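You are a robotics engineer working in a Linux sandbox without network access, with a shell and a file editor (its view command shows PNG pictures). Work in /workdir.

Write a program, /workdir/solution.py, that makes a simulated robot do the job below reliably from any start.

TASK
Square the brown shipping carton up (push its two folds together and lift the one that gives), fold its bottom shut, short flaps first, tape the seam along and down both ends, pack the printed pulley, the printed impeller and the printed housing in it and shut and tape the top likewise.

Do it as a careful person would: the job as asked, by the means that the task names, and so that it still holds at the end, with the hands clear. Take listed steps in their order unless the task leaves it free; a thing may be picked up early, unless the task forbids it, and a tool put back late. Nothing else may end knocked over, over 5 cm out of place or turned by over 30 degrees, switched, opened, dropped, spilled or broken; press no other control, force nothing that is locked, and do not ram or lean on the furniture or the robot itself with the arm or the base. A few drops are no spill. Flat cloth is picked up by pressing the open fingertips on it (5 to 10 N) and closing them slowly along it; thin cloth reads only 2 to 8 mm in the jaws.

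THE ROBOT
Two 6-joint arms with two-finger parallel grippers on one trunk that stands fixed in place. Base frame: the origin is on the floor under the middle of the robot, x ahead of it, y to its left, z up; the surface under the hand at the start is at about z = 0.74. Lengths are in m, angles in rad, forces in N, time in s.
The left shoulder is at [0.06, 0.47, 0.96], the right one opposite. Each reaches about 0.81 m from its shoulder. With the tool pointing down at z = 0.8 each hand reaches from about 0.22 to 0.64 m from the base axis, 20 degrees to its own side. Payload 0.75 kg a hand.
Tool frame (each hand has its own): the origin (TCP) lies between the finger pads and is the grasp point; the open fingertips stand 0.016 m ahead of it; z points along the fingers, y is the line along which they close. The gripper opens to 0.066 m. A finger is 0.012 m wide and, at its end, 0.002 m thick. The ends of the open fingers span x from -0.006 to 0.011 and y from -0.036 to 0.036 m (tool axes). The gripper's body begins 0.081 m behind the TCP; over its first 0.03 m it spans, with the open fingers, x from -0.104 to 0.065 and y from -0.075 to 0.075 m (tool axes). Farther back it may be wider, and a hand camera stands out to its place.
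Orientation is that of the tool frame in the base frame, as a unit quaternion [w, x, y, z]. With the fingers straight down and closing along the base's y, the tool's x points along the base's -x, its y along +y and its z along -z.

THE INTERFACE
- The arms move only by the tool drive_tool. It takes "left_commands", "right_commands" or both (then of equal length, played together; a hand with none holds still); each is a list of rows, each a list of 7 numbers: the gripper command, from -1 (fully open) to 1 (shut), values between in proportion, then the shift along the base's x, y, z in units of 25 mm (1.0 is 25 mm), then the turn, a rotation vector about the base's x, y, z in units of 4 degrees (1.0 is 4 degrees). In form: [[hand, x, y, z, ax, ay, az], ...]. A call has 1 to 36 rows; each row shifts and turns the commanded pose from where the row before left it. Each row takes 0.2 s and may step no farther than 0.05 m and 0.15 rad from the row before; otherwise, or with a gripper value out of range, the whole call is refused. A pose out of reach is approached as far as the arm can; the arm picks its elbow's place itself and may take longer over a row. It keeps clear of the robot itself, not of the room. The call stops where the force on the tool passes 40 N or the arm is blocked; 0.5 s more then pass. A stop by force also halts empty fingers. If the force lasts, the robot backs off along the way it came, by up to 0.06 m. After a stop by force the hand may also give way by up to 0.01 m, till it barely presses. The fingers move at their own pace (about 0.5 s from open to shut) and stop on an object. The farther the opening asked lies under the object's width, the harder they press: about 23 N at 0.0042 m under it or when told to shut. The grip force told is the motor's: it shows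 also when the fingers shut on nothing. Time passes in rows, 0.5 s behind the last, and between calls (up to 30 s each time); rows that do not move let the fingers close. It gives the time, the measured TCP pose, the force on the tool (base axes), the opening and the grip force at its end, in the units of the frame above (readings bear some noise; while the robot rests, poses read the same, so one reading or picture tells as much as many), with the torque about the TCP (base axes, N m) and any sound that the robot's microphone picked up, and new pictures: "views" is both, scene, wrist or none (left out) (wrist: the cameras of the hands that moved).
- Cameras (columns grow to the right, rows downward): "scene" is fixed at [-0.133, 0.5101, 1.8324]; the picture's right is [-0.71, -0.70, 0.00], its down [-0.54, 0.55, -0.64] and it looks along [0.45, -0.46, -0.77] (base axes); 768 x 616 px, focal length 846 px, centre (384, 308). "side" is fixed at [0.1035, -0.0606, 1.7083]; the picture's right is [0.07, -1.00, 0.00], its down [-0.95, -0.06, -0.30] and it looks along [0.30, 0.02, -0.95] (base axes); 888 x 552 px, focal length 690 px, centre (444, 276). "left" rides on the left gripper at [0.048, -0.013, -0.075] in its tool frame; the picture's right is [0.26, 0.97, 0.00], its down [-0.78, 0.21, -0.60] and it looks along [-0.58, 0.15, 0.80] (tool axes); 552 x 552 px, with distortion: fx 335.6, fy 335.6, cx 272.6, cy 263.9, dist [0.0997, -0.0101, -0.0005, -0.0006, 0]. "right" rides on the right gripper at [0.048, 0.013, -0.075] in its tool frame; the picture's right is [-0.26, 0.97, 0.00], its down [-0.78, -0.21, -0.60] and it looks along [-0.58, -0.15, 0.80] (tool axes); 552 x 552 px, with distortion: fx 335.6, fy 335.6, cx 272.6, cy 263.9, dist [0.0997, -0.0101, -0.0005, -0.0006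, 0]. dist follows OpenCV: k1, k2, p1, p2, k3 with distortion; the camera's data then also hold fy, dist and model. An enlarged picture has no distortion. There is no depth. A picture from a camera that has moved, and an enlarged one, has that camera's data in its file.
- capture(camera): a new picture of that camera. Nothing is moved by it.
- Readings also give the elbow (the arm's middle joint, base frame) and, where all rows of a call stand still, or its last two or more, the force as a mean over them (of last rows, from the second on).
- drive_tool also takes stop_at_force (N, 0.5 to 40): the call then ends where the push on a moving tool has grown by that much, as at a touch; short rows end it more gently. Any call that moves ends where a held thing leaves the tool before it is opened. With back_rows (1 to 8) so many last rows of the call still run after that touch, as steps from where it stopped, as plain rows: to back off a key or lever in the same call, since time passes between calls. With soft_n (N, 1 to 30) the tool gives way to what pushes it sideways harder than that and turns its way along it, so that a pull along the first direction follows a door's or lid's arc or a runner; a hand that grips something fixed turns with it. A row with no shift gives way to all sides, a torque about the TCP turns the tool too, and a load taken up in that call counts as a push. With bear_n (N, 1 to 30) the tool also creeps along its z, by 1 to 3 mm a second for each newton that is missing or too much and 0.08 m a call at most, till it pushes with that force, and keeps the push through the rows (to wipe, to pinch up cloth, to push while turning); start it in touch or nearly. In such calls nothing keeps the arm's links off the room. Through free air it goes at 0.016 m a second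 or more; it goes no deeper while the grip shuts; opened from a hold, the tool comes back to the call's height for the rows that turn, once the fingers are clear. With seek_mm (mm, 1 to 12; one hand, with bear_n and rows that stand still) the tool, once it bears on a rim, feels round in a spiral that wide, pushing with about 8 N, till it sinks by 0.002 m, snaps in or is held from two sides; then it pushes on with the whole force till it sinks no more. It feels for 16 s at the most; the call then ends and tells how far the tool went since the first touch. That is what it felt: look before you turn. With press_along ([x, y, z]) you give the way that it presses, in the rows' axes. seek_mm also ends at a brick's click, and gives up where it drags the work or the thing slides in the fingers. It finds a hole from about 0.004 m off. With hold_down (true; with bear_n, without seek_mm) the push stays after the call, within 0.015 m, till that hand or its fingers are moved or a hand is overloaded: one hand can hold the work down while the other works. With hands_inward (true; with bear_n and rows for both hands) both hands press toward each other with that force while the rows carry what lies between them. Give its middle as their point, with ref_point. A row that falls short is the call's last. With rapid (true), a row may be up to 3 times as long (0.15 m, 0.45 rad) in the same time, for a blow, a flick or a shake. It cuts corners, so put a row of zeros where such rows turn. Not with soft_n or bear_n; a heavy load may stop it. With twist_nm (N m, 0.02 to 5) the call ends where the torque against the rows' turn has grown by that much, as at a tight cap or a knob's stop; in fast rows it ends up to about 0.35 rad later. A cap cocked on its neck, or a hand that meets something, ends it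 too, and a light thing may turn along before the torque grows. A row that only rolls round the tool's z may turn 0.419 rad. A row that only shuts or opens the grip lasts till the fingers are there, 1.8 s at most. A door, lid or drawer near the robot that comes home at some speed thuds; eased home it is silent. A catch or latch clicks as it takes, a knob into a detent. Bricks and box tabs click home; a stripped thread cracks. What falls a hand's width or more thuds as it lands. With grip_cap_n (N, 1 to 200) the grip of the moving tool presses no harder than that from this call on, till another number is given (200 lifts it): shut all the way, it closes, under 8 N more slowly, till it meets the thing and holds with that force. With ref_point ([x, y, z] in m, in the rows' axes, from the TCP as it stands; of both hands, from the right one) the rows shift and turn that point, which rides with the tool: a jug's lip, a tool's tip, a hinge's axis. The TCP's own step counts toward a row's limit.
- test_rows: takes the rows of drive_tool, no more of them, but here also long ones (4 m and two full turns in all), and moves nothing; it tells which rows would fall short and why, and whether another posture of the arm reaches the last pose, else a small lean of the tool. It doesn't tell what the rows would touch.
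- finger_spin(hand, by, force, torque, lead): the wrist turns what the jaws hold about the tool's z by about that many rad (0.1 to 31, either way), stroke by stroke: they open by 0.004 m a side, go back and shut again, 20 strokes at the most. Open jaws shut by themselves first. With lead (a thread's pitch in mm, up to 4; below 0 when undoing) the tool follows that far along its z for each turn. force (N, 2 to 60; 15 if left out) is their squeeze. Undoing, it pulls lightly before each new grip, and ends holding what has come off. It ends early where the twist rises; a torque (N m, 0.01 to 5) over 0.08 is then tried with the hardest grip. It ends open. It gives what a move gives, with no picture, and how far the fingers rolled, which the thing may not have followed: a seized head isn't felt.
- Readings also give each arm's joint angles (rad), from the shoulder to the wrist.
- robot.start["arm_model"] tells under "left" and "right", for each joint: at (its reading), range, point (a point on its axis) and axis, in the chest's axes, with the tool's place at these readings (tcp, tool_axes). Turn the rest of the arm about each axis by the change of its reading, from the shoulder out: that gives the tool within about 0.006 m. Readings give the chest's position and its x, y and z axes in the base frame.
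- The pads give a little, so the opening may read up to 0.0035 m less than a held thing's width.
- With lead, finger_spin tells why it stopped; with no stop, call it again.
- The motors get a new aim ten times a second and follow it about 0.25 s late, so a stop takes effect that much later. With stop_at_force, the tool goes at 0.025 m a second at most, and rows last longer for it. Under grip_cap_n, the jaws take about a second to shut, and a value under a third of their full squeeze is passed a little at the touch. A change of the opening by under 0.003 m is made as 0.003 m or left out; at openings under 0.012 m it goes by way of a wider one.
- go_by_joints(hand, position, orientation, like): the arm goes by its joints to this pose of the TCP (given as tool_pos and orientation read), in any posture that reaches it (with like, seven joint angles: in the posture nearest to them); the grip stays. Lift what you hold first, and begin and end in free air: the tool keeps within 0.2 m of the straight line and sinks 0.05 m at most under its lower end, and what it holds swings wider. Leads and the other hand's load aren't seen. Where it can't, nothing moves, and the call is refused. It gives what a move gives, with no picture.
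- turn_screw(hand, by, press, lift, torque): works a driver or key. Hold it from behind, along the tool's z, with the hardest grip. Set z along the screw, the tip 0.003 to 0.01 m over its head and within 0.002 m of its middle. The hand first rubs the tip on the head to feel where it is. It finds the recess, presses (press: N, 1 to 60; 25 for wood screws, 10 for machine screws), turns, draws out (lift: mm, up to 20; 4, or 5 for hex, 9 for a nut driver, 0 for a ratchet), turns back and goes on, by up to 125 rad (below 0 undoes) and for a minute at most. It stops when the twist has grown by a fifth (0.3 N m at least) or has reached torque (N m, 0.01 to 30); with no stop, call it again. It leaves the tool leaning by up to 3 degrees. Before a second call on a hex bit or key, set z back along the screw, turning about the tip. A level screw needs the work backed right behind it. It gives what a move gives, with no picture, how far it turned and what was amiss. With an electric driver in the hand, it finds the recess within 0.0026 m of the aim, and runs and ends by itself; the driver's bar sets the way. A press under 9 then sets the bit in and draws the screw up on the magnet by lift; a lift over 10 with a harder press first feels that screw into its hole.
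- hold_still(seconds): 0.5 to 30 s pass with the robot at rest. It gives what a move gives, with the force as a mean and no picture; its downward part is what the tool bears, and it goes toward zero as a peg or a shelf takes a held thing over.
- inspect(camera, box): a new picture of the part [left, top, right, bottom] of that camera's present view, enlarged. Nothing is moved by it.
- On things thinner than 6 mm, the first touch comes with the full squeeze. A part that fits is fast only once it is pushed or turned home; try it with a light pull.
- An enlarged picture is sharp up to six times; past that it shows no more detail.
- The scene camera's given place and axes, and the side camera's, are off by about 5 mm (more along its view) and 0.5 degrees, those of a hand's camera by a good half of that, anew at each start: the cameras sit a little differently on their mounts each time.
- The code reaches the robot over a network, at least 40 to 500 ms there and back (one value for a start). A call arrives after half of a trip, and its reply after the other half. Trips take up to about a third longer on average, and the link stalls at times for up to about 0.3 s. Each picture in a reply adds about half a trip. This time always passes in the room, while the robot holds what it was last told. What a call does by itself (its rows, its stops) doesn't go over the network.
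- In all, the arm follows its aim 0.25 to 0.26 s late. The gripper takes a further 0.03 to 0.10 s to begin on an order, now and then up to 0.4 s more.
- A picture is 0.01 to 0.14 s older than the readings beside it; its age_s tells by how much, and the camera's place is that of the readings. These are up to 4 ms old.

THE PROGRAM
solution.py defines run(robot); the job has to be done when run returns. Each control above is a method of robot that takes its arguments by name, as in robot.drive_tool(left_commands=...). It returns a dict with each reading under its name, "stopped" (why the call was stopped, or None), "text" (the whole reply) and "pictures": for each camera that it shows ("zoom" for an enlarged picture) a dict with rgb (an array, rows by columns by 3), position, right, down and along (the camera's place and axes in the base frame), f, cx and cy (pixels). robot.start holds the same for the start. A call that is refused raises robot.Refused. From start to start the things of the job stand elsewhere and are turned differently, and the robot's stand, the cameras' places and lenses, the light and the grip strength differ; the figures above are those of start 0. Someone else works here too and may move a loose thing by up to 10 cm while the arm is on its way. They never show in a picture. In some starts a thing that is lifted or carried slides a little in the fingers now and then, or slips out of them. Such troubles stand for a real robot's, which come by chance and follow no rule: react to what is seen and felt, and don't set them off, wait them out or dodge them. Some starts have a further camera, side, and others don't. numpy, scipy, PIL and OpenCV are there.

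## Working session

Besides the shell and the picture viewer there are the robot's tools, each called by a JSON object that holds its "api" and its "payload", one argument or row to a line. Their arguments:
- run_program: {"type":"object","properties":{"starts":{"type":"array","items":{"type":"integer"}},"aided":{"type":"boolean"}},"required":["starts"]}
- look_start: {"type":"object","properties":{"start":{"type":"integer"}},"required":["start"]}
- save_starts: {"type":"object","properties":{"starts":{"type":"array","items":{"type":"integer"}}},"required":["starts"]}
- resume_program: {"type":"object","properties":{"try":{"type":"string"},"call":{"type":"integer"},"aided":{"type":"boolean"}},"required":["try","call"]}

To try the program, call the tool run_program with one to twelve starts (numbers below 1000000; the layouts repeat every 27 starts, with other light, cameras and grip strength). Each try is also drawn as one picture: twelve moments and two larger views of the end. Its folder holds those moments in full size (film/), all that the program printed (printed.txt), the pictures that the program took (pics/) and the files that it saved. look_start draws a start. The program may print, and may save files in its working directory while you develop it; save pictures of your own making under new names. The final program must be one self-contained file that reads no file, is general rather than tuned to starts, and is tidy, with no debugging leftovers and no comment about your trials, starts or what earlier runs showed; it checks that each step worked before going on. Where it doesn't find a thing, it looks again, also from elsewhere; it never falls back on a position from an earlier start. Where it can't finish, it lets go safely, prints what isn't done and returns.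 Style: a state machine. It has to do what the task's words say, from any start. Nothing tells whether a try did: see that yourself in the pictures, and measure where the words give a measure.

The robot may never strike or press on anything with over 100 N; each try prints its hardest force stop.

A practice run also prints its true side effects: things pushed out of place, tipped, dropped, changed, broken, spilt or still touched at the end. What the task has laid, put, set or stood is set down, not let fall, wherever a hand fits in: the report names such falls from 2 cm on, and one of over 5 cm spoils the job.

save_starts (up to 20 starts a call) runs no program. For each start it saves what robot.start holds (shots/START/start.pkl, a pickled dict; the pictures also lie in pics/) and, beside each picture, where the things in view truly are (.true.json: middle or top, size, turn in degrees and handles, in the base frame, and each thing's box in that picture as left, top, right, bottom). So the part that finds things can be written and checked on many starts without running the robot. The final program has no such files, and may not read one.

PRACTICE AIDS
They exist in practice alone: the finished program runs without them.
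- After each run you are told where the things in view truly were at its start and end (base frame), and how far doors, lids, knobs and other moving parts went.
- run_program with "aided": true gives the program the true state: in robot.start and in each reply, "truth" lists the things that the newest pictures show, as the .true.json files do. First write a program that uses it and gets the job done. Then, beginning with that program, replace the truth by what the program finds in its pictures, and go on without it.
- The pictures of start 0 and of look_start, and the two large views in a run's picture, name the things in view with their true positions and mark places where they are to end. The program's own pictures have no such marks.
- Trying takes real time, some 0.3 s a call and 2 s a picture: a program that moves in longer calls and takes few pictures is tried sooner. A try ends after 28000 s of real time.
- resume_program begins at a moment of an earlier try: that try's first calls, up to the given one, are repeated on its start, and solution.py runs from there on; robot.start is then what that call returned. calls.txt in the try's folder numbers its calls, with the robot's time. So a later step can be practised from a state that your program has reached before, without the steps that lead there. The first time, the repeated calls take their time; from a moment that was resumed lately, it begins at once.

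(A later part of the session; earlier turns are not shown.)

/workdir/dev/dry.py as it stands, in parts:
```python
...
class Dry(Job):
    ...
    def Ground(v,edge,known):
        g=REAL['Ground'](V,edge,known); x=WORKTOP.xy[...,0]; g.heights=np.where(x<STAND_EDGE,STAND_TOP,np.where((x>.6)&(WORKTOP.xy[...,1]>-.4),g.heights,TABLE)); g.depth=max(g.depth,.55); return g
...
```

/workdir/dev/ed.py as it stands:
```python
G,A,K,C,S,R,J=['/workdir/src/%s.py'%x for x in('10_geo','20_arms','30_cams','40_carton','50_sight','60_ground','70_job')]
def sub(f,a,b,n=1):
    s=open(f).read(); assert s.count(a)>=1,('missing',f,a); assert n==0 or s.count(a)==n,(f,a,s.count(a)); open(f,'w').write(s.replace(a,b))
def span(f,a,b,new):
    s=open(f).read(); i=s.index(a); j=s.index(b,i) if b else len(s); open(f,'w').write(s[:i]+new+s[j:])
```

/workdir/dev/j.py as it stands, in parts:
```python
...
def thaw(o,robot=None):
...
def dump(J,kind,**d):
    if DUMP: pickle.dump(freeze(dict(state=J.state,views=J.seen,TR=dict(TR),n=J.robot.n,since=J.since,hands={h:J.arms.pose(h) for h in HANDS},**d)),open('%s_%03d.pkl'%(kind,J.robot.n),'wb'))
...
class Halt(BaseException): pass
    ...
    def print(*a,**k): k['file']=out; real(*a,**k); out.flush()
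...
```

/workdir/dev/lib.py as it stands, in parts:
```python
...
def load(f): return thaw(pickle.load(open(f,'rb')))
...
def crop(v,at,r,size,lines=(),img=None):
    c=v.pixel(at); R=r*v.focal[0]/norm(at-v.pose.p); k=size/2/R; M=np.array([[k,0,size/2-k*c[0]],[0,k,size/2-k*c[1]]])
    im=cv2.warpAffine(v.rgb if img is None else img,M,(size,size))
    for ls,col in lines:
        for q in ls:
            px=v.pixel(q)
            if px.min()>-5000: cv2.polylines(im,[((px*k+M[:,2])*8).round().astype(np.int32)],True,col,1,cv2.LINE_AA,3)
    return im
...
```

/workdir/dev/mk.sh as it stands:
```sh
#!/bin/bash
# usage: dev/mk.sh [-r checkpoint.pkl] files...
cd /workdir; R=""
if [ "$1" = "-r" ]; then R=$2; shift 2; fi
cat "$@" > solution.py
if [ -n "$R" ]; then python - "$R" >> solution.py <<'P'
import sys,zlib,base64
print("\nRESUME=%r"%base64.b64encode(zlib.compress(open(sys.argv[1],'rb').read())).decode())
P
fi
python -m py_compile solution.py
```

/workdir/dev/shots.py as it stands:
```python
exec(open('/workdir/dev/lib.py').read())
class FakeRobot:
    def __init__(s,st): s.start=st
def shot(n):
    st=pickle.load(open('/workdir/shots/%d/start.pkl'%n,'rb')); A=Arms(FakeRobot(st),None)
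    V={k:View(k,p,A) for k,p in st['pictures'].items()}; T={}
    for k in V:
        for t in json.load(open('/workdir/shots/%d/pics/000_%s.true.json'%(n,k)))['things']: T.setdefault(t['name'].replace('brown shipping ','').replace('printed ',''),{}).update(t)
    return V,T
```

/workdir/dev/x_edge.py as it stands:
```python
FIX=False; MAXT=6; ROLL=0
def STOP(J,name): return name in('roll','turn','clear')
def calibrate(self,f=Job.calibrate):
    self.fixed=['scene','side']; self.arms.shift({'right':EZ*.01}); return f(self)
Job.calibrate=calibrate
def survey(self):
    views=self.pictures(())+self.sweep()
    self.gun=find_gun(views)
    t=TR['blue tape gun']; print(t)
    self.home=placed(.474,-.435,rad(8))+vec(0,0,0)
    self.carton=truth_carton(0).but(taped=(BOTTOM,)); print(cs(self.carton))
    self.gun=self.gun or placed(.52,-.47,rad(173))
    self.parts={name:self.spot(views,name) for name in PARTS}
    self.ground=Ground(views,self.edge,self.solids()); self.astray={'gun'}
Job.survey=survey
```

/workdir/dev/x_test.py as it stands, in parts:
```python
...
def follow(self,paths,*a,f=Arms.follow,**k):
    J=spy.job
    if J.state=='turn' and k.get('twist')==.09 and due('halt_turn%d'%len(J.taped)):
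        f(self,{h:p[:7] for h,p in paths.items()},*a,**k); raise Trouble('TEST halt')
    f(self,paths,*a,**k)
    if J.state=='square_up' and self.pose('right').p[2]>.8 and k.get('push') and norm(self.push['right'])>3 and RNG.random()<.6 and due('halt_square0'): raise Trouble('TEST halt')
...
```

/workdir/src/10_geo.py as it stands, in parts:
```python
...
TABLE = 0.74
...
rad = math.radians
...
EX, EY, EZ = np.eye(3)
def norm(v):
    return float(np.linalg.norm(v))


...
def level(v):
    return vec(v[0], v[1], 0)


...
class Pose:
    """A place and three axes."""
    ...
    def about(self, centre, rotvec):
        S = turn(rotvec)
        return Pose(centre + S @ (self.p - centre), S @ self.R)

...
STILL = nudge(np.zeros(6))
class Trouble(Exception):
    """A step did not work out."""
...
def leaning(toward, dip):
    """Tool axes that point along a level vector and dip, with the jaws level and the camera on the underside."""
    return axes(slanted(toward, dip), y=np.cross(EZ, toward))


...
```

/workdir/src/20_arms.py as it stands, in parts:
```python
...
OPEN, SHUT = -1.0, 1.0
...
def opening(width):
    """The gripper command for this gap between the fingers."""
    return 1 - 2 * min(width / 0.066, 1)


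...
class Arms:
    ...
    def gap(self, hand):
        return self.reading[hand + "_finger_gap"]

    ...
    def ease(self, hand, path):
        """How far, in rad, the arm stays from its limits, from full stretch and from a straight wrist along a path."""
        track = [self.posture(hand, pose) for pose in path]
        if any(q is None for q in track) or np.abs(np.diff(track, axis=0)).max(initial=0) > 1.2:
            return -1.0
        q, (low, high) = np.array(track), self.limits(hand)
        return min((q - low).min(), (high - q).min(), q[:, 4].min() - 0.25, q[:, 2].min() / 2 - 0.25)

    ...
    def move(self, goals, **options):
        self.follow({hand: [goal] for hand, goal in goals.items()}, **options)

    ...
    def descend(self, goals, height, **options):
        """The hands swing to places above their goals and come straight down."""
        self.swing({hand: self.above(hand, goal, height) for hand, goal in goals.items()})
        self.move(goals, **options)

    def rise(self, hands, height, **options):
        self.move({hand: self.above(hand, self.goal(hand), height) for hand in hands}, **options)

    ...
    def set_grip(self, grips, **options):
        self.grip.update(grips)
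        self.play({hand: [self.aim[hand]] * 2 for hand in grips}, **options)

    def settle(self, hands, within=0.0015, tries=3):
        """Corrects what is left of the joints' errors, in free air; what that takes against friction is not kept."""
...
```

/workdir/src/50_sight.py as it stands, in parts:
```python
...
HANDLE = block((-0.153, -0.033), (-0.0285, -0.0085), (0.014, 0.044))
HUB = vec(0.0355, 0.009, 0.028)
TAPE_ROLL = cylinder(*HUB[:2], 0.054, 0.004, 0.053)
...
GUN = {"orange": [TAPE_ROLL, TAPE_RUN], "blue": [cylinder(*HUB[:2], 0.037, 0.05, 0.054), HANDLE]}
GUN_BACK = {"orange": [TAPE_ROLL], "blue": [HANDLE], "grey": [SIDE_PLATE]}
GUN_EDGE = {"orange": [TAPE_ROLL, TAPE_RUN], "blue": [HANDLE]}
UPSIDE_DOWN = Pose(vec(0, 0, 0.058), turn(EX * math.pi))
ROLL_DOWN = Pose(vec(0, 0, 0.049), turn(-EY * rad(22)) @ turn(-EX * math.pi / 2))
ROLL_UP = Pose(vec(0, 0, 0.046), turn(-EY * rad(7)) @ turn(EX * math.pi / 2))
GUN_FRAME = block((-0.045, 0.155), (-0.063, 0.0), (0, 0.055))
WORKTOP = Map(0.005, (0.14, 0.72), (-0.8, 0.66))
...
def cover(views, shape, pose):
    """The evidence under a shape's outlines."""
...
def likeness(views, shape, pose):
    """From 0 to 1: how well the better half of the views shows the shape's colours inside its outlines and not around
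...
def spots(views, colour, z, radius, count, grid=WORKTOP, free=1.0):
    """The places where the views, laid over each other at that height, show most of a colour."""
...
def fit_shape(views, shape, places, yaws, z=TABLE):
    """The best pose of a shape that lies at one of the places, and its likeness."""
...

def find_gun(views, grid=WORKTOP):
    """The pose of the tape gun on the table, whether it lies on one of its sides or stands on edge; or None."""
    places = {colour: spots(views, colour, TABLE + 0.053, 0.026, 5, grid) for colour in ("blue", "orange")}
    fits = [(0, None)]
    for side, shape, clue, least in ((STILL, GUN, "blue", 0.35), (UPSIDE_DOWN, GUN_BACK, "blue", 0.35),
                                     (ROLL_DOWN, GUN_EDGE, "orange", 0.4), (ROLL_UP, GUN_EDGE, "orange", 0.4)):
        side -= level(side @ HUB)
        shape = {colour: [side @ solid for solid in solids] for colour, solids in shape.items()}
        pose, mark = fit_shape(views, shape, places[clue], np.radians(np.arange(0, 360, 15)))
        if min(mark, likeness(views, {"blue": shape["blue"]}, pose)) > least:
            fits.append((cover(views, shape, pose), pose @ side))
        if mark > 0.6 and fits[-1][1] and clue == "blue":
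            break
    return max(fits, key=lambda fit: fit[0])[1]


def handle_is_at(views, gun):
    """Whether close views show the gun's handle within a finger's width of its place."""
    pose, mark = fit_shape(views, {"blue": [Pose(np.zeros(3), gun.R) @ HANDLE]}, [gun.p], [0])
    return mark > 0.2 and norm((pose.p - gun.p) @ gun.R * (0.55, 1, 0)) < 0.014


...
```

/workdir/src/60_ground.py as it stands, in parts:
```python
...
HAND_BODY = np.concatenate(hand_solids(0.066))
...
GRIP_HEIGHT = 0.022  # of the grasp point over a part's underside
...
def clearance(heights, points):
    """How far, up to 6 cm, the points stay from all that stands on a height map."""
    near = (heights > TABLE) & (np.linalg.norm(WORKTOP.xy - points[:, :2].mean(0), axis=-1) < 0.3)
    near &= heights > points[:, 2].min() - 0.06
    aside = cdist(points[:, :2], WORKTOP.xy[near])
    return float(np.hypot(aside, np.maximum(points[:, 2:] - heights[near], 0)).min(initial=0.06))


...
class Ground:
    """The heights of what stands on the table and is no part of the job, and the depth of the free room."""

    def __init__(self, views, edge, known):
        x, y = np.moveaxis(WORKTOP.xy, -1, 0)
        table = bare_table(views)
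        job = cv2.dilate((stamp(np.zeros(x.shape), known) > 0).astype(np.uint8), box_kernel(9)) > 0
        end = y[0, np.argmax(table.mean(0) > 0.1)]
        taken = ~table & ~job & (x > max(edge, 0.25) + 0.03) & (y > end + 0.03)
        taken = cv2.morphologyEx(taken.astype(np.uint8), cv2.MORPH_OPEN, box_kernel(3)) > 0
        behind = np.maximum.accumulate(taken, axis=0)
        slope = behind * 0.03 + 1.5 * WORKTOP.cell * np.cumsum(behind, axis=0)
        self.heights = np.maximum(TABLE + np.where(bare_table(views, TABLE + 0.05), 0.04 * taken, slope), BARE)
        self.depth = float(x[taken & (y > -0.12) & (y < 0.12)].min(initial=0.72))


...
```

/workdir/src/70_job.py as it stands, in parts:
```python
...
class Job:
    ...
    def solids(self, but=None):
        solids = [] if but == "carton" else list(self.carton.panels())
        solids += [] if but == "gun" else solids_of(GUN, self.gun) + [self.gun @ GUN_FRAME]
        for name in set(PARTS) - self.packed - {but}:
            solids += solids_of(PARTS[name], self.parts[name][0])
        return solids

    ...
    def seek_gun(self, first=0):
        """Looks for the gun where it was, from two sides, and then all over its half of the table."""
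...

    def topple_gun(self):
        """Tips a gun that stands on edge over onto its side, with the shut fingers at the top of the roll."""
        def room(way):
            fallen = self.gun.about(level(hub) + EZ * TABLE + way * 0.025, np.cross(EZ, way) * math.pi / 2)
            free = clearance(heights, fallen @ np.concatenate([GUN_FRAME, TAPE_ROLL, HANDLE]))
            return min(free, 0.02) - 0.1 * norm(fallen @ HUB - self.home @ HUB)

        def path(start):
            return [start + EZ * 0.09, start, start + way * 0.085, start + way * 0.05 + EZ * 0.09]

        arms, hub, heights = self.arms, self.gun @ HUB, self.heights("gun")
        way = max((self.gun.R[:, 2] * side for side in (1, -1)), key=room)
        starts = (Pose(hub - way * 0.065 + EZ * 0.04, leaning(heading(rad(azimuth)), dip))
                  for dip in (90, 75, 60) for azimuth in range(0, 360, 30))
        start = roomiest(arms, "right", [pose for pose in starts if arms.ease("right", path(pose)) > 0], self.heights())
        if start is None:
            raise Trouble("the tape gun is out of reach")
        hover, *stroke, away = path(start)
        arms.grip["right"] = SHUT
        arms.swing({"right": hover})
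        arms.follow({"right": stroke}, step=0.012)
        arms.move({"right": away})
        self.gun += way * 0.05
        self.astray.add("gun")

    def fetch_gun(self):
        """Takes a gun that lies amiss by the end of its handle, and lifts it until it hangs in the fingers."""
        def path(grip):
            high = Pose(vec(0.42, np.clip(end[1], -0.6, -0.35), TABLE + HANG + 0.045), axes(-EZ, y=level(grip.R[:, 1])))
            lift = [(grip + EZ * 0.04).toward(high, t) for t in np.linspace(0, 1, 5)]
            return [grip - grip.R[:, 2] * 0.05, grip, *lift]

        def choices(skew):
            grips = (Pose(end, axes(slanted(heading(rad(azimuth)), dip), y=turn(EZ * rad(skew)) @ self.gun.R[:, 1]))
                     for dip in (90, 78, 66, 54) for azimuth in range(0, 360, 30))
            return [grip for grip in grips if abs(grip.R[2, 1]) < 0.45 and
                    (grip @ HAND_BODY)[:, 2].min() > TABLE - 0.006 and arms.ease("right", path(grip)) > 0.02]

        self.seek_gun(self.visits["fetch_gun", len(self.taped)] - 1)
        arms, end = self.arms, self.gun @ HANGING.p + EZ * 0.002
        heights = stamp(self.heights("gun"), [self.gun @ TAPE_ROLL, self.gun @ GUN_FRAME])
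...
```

```bash
cd /workdir && export OMP_NUM_THREADS=1 && tail -4 /tmp/gunreg.txt; pkill -f gunreg; python - <<'E'
exec(open('dev/ed.py').read())
span(J,'    def topple_gun(self):','    def fetch_gun(self):','''    def topple_gun(self):
        """Takes a gun that stands on edge by its handle, and tips it toward free room till it sinks onto its side."""
        def tipped(pose, way, angle):
            return pose.about(level(handle) + EZ * TABLE + way * 0.025, np.cross(EZ, way) * rad(angle))

        def path(grip, way):
            arc = [tipped(grip, way, angle) + EZ * 0.0002 * angle for angle in (0, 16, 32, 48)]
            return [grip - grip.R[:, 2] * 0.06, *arc, arc[-1] - arc[-1].R[:, 2] * 0.07]

        def worth(plan):
            fallen = tipped(self.gun, plan[1], 90)
            points = np.concatenate([fallen @ GUN_FRAME, fallen @ TAPE_ROLL, path(*plan)[-2] @ HAND_BODY])
            room = min(clearance(heights, points), *((fallen @ HUB)[:2] - (self.edge, self.ground.end) - 0.02), 0.02)
            return room - 0.02 * norm(fallen @ HUB - self.home @ HUB) - 0.02 * plan[0].R[2, 2]

        self.seek_gun(self.visits["topple_gun", len(self.taped)] - 1)
        if abs(self.gun.R[2, 2]) > 0.5:
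            return
        arms, heights, across = self.arms, self.heights("gun"), self.gun.R[:, 2]
        handle = np.maximum(self.gun @ HANDLE.mean(0), (-1, -1, TABLE + GRIP_HEIGHT))
        plans = [(Pose(handle, leaning(np.cross(across, EZ) * ahead, dip)), across * side)
                 for ahead in (1, -1) for dip in range(60, 121, 15) for side in (1, -1)]
        plans = [plan for plan in plans if arms.ease("right", path(*plan)) > 0]
        if not plans:
            raise Trouble("the tape gun is out of reach")
        hover, grip, *arc, away = path(*max(plans, key=worth))
        self.astray.add("gun")
        arms.grip["right"] = OPEN
        arms.descend({"right": hover}, 0.07)
        arms.settle(["right"])
        arms.move({"right": grip}, step=0.012)
        arms.set_grip({"right": SHUT})
        if not 0.024 < arms.gap("right") < 0.036:
            raise Trouble("the handle is not between the fingers")
        arms.follow({"right": arc}, step=0.012, twist=0.08)
        arms.set_grip({"right": opening(0.056)})
        arms.move({"right": away}, step=0.012)
        arms.rise(["right"], 0.08)

''')
sub(R,'''        end = y[0, np.argmax(table.mean(0) > 0.1)]
        taken = ~table & ~job & (x > max(edge, 0.25) + 0.03) & (y > end + 0.03)
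''','''        self.end = float(y[0, np.argmax(table.mean(0) > 0.1)])
        taken = ~table & ~job & (x > max(edge, 0.25) + 0.03) & (y > self.end + 0.03)
''')
sub(R,'''"""The heights of what stands on the table and is no part of the job, and the depth of the free room."""''','''"""The heights of what stands on the table and is no part of the job, the table's right end and its free depth."""''')
E
cat > /tmp/m.py <<'E'
exec(open('/workdir/dev/lib.py').read())
def marks(views,grid=WORKTOP):
    places = {colour: spots(views, colour, TABLE + 0.053, 0.026, 5, grid) for colour in ("blue", "orange")}; out=[]
    for side, shape, clue in ((STILL, GUN, "blue"), (UPSIDE_DOWN, GUN_BACK, "blue"),(ROLL_DOWN, GUN_EDGE, "orange"), (ROLL_UP, GUN_EDGE, "orange")):
        side -= level(side @ HUB)
        shape = {colour: [side @ solid for solid in solids] for colour, solids in shape.items()}
        pose, mark = fit_shape(views, shape, places[clue], np.radians(np.arange(0, 360, 15)))
        out.append('%.2f/%.2f/%d'%(mark,likeness(views, {"blue": shape["blue"]}, pose),cover(views,shape,pose)))
    return out
for f in sys.argv[1:]:
    d=load('/workdir/runs/'+f); print(f,marks(d['views'],*d['args']),flush=True)
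E
(python /tmp/m.py 084_start406/gun_0{32,36,43,50,78}.pkl &  python /tmp/m.py 071_start215/gun_{695,741}.pkl 063_start123/gun_728.pkl; wait)
python - <<'E'
exec(open('/workdir/dev/lib.py').read())
n,name,Jd=pickle.load(open('/workdir/runs/084_start406/ck_036_topple_gun.pkl','rb'))
d=load('/workdir/runs/084_start406/gun_032.pkl'); J=thaw(Jd); 
g=Ground(d['views'],J.edge,J.solids()); print(g.end,J.edge,J.gun.p,J.gun@HANDLE.mean(0))
Jd['ground']['end']=g.end
pickle.dump((n,name,Jd),open('/tmp/ck36.pkl','wb'))
Image.fromarray(np.clip((J.heights()-TABLE)*1500,0,255).astype(np.uint8)[::-1,::-1]).resize((292*3,116*3),0).save('/tmp/o.png')
E
```

```text
325 of 379
350 of 379
063_start123/gun_657.pkl return_gun was (array([ 0.435, -0.49 ,  0.74 ]), array([0., 0., 1.])) now (array([ 0.483, -0.507,  0.74 ]), array([0., 0., 1.])) 0
071_start215/gun_705.pkl take_gun was (array([ 0.664, -0.41 ,  0.74 ]), array([0., 0., 1.])) now (array([ 0.663, -0.407,  0.798]), array([ 0.,  0., -1.])) None
071_start215/gun_695.pkl ['0.17/0.46/640', '0.25/-0.04/2378', '0.46/0.57/650', '0.48/0.62/1663']
071_start215/gun_741.pkl ['0.22/0.35/752', '0.24/-0.07/2365', '0.25/0.00/1655', '0.49/0.64/1625']
063_start123/gun_728.pkl ['0.47/0.49/5410', '0.50/0.00/10811', '0.41/0.46/4185', '0.48/0.53/19716']
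084_start406/gun_032.pkl ['0.32/0.23/-2885', '0.18/0.30/6070', '0.61/0.75/8681', '0.41/0.00/17182']
084_start406/gun_036.pkl ['0.23/0.17/-2607', '0.09/0.00/5930', '0.52/0.79/4560', '0.48/0.62/1412']
084_start406/gun_043.pkl ['0.29/0.13/1608', '0.05/0.00/5635', '0.63/0.79/9116', '0.54/0.66/4939']
084_start406/gun_050.pkl ['0.23/0.26/-2594', '0.10/0.00/6045', '0.51/0.82/4984', '0.46/0.68/1820']
084_start406/gun_078.pkl ['0.31/0.10/2618', '0.21/-0.02/-615', '0.68/0.74/9537', '0.55/0.60/6021']
-0.5899999999999999 0.2450000000000001 [ 0.561 -0.432  0.789] [ 0.652 -0.467  0.771]
```

```bash
cd /workdir && export OMP_NUM_THREADS=1 && python - <<'E'
exec(open('dev/ed.py').read())
span(S,'def find_gun(','def handle_is_at','''def find_gun(views, grid=WORKTOP):
    """The pose of the tape gun on the table, whether it lies on one of its sides or stands on edge; or None."""
    places = {colour: spots(views, colour, TABLE + 0.053, 0.026, 5, grid) for colour in ("blue", "orange")}
    fits = [(0, None)]
    for side, shape in ((STILL, GUN), (UPSIDE_DOWN, GUN_BACK), (ROLL_DOWN, GUN_EDGE), (ROLL_UP, GUN_EDGE)):
        clue, least, least_blue = ("orange", 0.45, 0.66) if shape is GUN_EDGE else ("blue", 0.35, 0.35)
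        side -= level(side @ HUB)
        shape = {colour: [side @ solid for solid in solids] for colour, solids in shape.items()}
        pose, mark = fit_shape(views, shape, places[clue], np.radians(np.arange(0, 360, 15)))
        if mark > least and likeness(views, {"blue": shape["blue"]}, pose) > least_blue:
            fits.append((cover(views, shape, pose), pose @ side))
        if mark > 0.6 and fits[-1][1]:
            break
    return max(fits, key=lambda fit: fit[0])[1]


''')
E
sed -i 's/MAXT=6/MAXT=3/' dev/x_edge.py; cat >> dev/x_edge.py <<'E'
def STOP(J,name): return name in('roll','turn','clear') or name!='choose' and J.visits[name,len(J.taped)]>3
E
dev/mk.sh src/*.py dev/j.py dev/x_edge.py; awk 'length>120' src/*.py
cat > /tmp/t.py <<'E'
exec(open('/workdir/dev/lib.py').read())
n,name,Jd=pickle.load(open('/tmp/ck36.pkl','rb')); J=thaw(Jd); J.seek_gun=lambda *a:None; A=J.arms
for k in 'descend settle move set_grip follow rise'.split():
    def f(a,*b,k=k,**c):
        v=a['right'] if isinstance(a,dict) else a
        v=v[-1] if isinstance(v,list) else v
        print(k,(v.p,v.R[:,2],'low %.3f room %.3f ease %.2f'%((v@HAND_BODY)[:,2].min(),clearance(J.heights('gun'),v@HAND_BODY),A.ease('right',[v]))) if isinstance(v,Pose) else v)
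    setattr(A,k,f)
A.gap=lambda h:.03
J.topple_gun()
E
python /tmp/t.py
```

```text
descend (array([ 0.637, -0.466,  0.829]), array([ 0.258, -0.016, -0.966]), 'low 0.812 room 0.060 ease 0.36')
settle right
move (array([ 0.652, -0.467,  0.771]), array([ 0.258, -0.016, -0.966]), 'low 0.754 room 0.060 ease 0.32')
set_grip 1.0
follow (array([ 0.654, -0.436,  0.789]), array([ 0.215, -0.732, -0.646]), 'low 0.752 room 0.035 ease 0.05')
set_grip -0.696969696969697
move (array([ 0.639, -0.384,  0.834]), array([ 0.215, -0.732, -0.646]), 'low 0.797 room 0.059 ease 0.11')
rise right
```

{"api": "resume_program", "payload": {
  "try": "083_start406",
  "call": 308,
  "aided": true
}}

```text
start 406: the program ran to its end; ended at 684 s after 82 calls; force stops 0; side effects: none; picture: runs/085_start406/film.png
truly, at the start (base frame, m): brown shipping carton middle [0.42, -0.045, 0.742], turned -90.0 degrees; printed pulley middle [0.415, 0.139, 0.755], turned -135.0 degrees; brown shipping carton inside top [0.375, -0.045, 0.818], turned -90.0 degrees; printed impeller middle [0.436, 0.26, 0.754], turned 36.0 degrees; printed housing middle [0.33, 0.195, 0.757], turned -102.0 degrees; brown shipping carton front bottom flap middle [0.331, -0.045, 0.742], turned to 0.0 degrees (shut 90.0, open 0.0); brown shipping carton left bottom flap middle [0.335, -0.01, 0.748], turned to 0.0 degrees (shut 90.0, open 0.0); brown shipping carton back bottom flap middle [0.331, -0.195, 0.751], turned to 0.0 degrees (shut 90.0, open 0.0); brown shipping carton left wall middle [0.42, -0.01, 0.748], turned to 2.0 degrees (shut 90.0, open 0.0); brown shipping carton back wall middle [0.42, -0.195, 0.751], turned to 178.0 degrees (shut 90.0, open 0.0); brown shipping carton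 left top flap middle [0.505, -0.01, 0.748], turned to 0.0 degrees (shut 90.0, open 0.0); brown shipping carton front top flap middle [0.509, -0.045, 0.742], turned to 0.0 degrees (shut 90.0, open 0.0); brown shipping carton back top flap middle [0.509, -0.195, 0.751], turned to 0.0 degrees (shut 90.0, open 0.0); red scrap tray middle [0.54, 0.43, 0.754], turned -90.0 degrees; blue tape gun middle [0.474, -0.435, 0.769], turned 8.0 degrees
truly, at the end (base frame, m): brown shipping carton middle [0.362, 0.028, 0.866], turned 180.0 degrees; printed pulley middle [0.324, 0.426, 0.755], turned -121.0 degrees; brown shipping carton inside top [0.362, -0.049, 0.911], turned 180.0 degrees; printed impeller middle [0.346, 0.337, 0.754], turned 21.0 degrees; printed housing middle [0.43, 0.359, 0.757], turned -106.0 degrees; brown shipping carton back bottom flap middle [0.356, -0.088, 0.917], turned to 90.1 degrees (shut 90.0, open 0.0); brown shipping carton back wall middle [0.356, -0.126, 0.866], turned to 92.4 degrees (shut 90.0, open 0.0); brown shipping carton right bottom flap middle [0.285, -0.05, 0.913], turned to 90.1 degrees (shut 90.0, open 0.0); brown shipping carton right wall middle [0.247, -0.049, 0.866], turned to 87.6 degrees (shut 90.0, open 0.0); brown shipping carton left bottom flap middle [0.432, -0.048, 0.913], turned to 90.2 degrees (shut 90.0, open 0.0); brown shipping carton front bottom flap middle [0.362, -0.01, 0.917], turned to 90.3 degrees (shut 90.0, open 0.0); brown shipping carton left wall middle [0.47, -0.049, 0.866], turned to 87.6 degrees (shut 90.0, open 0.0); brown shipping carton right top flap middle [0.247, -0.049, 0.782], turned to 0.0 degrees (shut 90.0, open 0.0); brown shipping carton back top flap middle [0.356, -0.126, 0.778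], turned to -0.6 degrees (shut 90.0, open 0.0); brown shipping carton front top flap middle [0.362, 0.027, 0.778], turned to 2.0 degrees (shut 90.0, open 0.0); brown shipping carton left top flap middle [0.47, -0.049, 0.782], turned to 0.0 degrees (shut 90.0, open 0.0)
truly, parts that move: brown shipping carton front bottom flap turns from 90 (shut) to 0 (open) degrees: 0 at the start, 0 to 90.3 on the way, 90.3 at the end; brown shipping carton left bottom flap turns from 90 (shut) to 0 (open) degrees: 0 at the start, 0 to 90.2 on the way, 90.2 at the end; brown shipping carton back bottom flap turns from 90 (shut) to 0 (open) degrees: 0 at the start, 0 to 90.1 on the way, 90.1 at the end; brown shipping carton left wall turns from 90 (shut) to 0 (open) degrees: 2 at the start, 2 to 87.6 on the way, 87.6 at the end; brown shipping carton back wall turns from 90 (shut) to 0 (open) degrees: 178 at the start, 92.4 to 178 on the way, 92.4 at the end; brown shipping carton left top flap turns from 90 (shut) to 0 (open) degrees: 0 at the start, 0 to 0 on the way, 0 at the end; brown shipping carton front top flap turns from 90 (shut) to 0 (open) degrees: 0 at the start, 0 to 2 on the way, 2 at the end; brown shipping carton back top flap turns from 90 (shut) to 0 (open) degrees: 0 at the start, -0.6 to 0 on the way, -0.6 at the end
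END clear #82 t=683 troubles 0
```

```bash
cd /workdir; cat runs/085_start406/log.txt
```

```text
>calibrate #0 t=487
>survey #12 t=523
    gun #32 (array([ 564., -428.]), 174.3) | true ([0.556, -0.46, 0.789], 173.0, 90)
{'name': 'blue tape gun', 'centre': [0.556, -0.46, 0.789], 'size': [0.307, 0.125, 0.058], 'yaw': 173.0, 'tilt': 90, 'foot_top_z': [0.676, 0.903], 'handles': [[0.649, -0.471, 0.772]], 'call': 29}
BOT(359,-49) y0 sq88 f[90, 90, 90, 90]
    pulley #32 [328. 427.] err [4. 1.] False  
    impeller #32 [349. 339.] err [3. 2.] False  
    housing #32 [434. 361.] err [4. 2.] 0  
>seek #32 t=557
    gun #36 (array([ 560., -433.]), 176.6) | true ([0.556, -0.46, 0.789], 173.0, 90)
>topple_gun #36 t=583
    gun #40 (array([ 561., -429.]), 175.4) | true ([0.556, -0.46, 0.789], 173.0, 90)
>seek #51 t=620
    gun #55 (array([ 561., -413.]), 151.1) | true ([0.556, -0.416, 0.769], 151.0, 0)
>fetch_gun #55 t=626
    gun #59 (array([ 562., -412.]), 151.1) | true ([0.556, -0.416, 0.769], 151.0, 0)
>lay_gun #68 t=660
    gun #77 (array([ 486., -442.]), 3.4) | true ([0.477, -0.445, 0.769], 5.0, 0)
    find #82 BOT(364,-47) y-0 sq88 f[90, 90, 90, 90] | true BOT(359,-49) y0 sq88 f[90, 90, 90, 90] d6 
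>clear #82 t=683
HALT
END #82 t=683 cpu=51 mem=449
```

```bash
cd /workdir && export OMP_NUM_THREADS=1 && dev/mk.sh src/*.py && cp solution.py bak/clean_086.py && wc -l solution.py && (python -m pyflakes solution.py 2>/dev/null; timeout 200 python dev/dry.py 3 | tail -5); ls runs/083_start401/film runs/083_start401/pics | tail -30 | tr '\n' ' '; python - <<'E'
from PIL import Image
import glob
W=Image.new('RGB',(1800,1000))
for i,s in enumerate((401,402,403,404,405)):
    f=sorted(glob.glob('/workdir/runs/083_start%d/pics/*_right.png'%s))[-1]; g=sorted(glob.glob('/workdir/runs/083_start%d/pics/*_left.png'%s))[-1]
    for j,x in enumerate((f,g)):
        im=Image.open(x).convert('RGB').crop((120,30,480,530)); W.paste(im,(360*i,500*j))
W.save('/tmp/o.png')
E
```

```text
2256 solution.py
-- 3 The carton is packed and taped shut.
extra lean {-20: 5, -14: 5, -8: 5, -2: 5, -16: 5, -22: 5, -28: 5, -35: 5, -41: 5} t=880 mid 0.395 shelf 0.34 edge 0.23 depth 0.60 clear lay .. pack pack pack ..
   tape_seam2 {'q5': 0.259}
547_right.json 547_right.png 548_scene.json 548_scene.png 549_side.json 549_side.png 552_right.json 552_right.png 553_scene.json 553_scene.png 554_side.json 554_side.png 565_left.json 565_left.png 577_left.json 577_left.png 636_right.json 636_right.png 637_scene.json 637_scene.png 638_side.json 638_side.png 640_left.json 640_left.png 641_right.json 641_right.png 642_scene.json 642_scene.png 643_side.json 643_side.png 
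```

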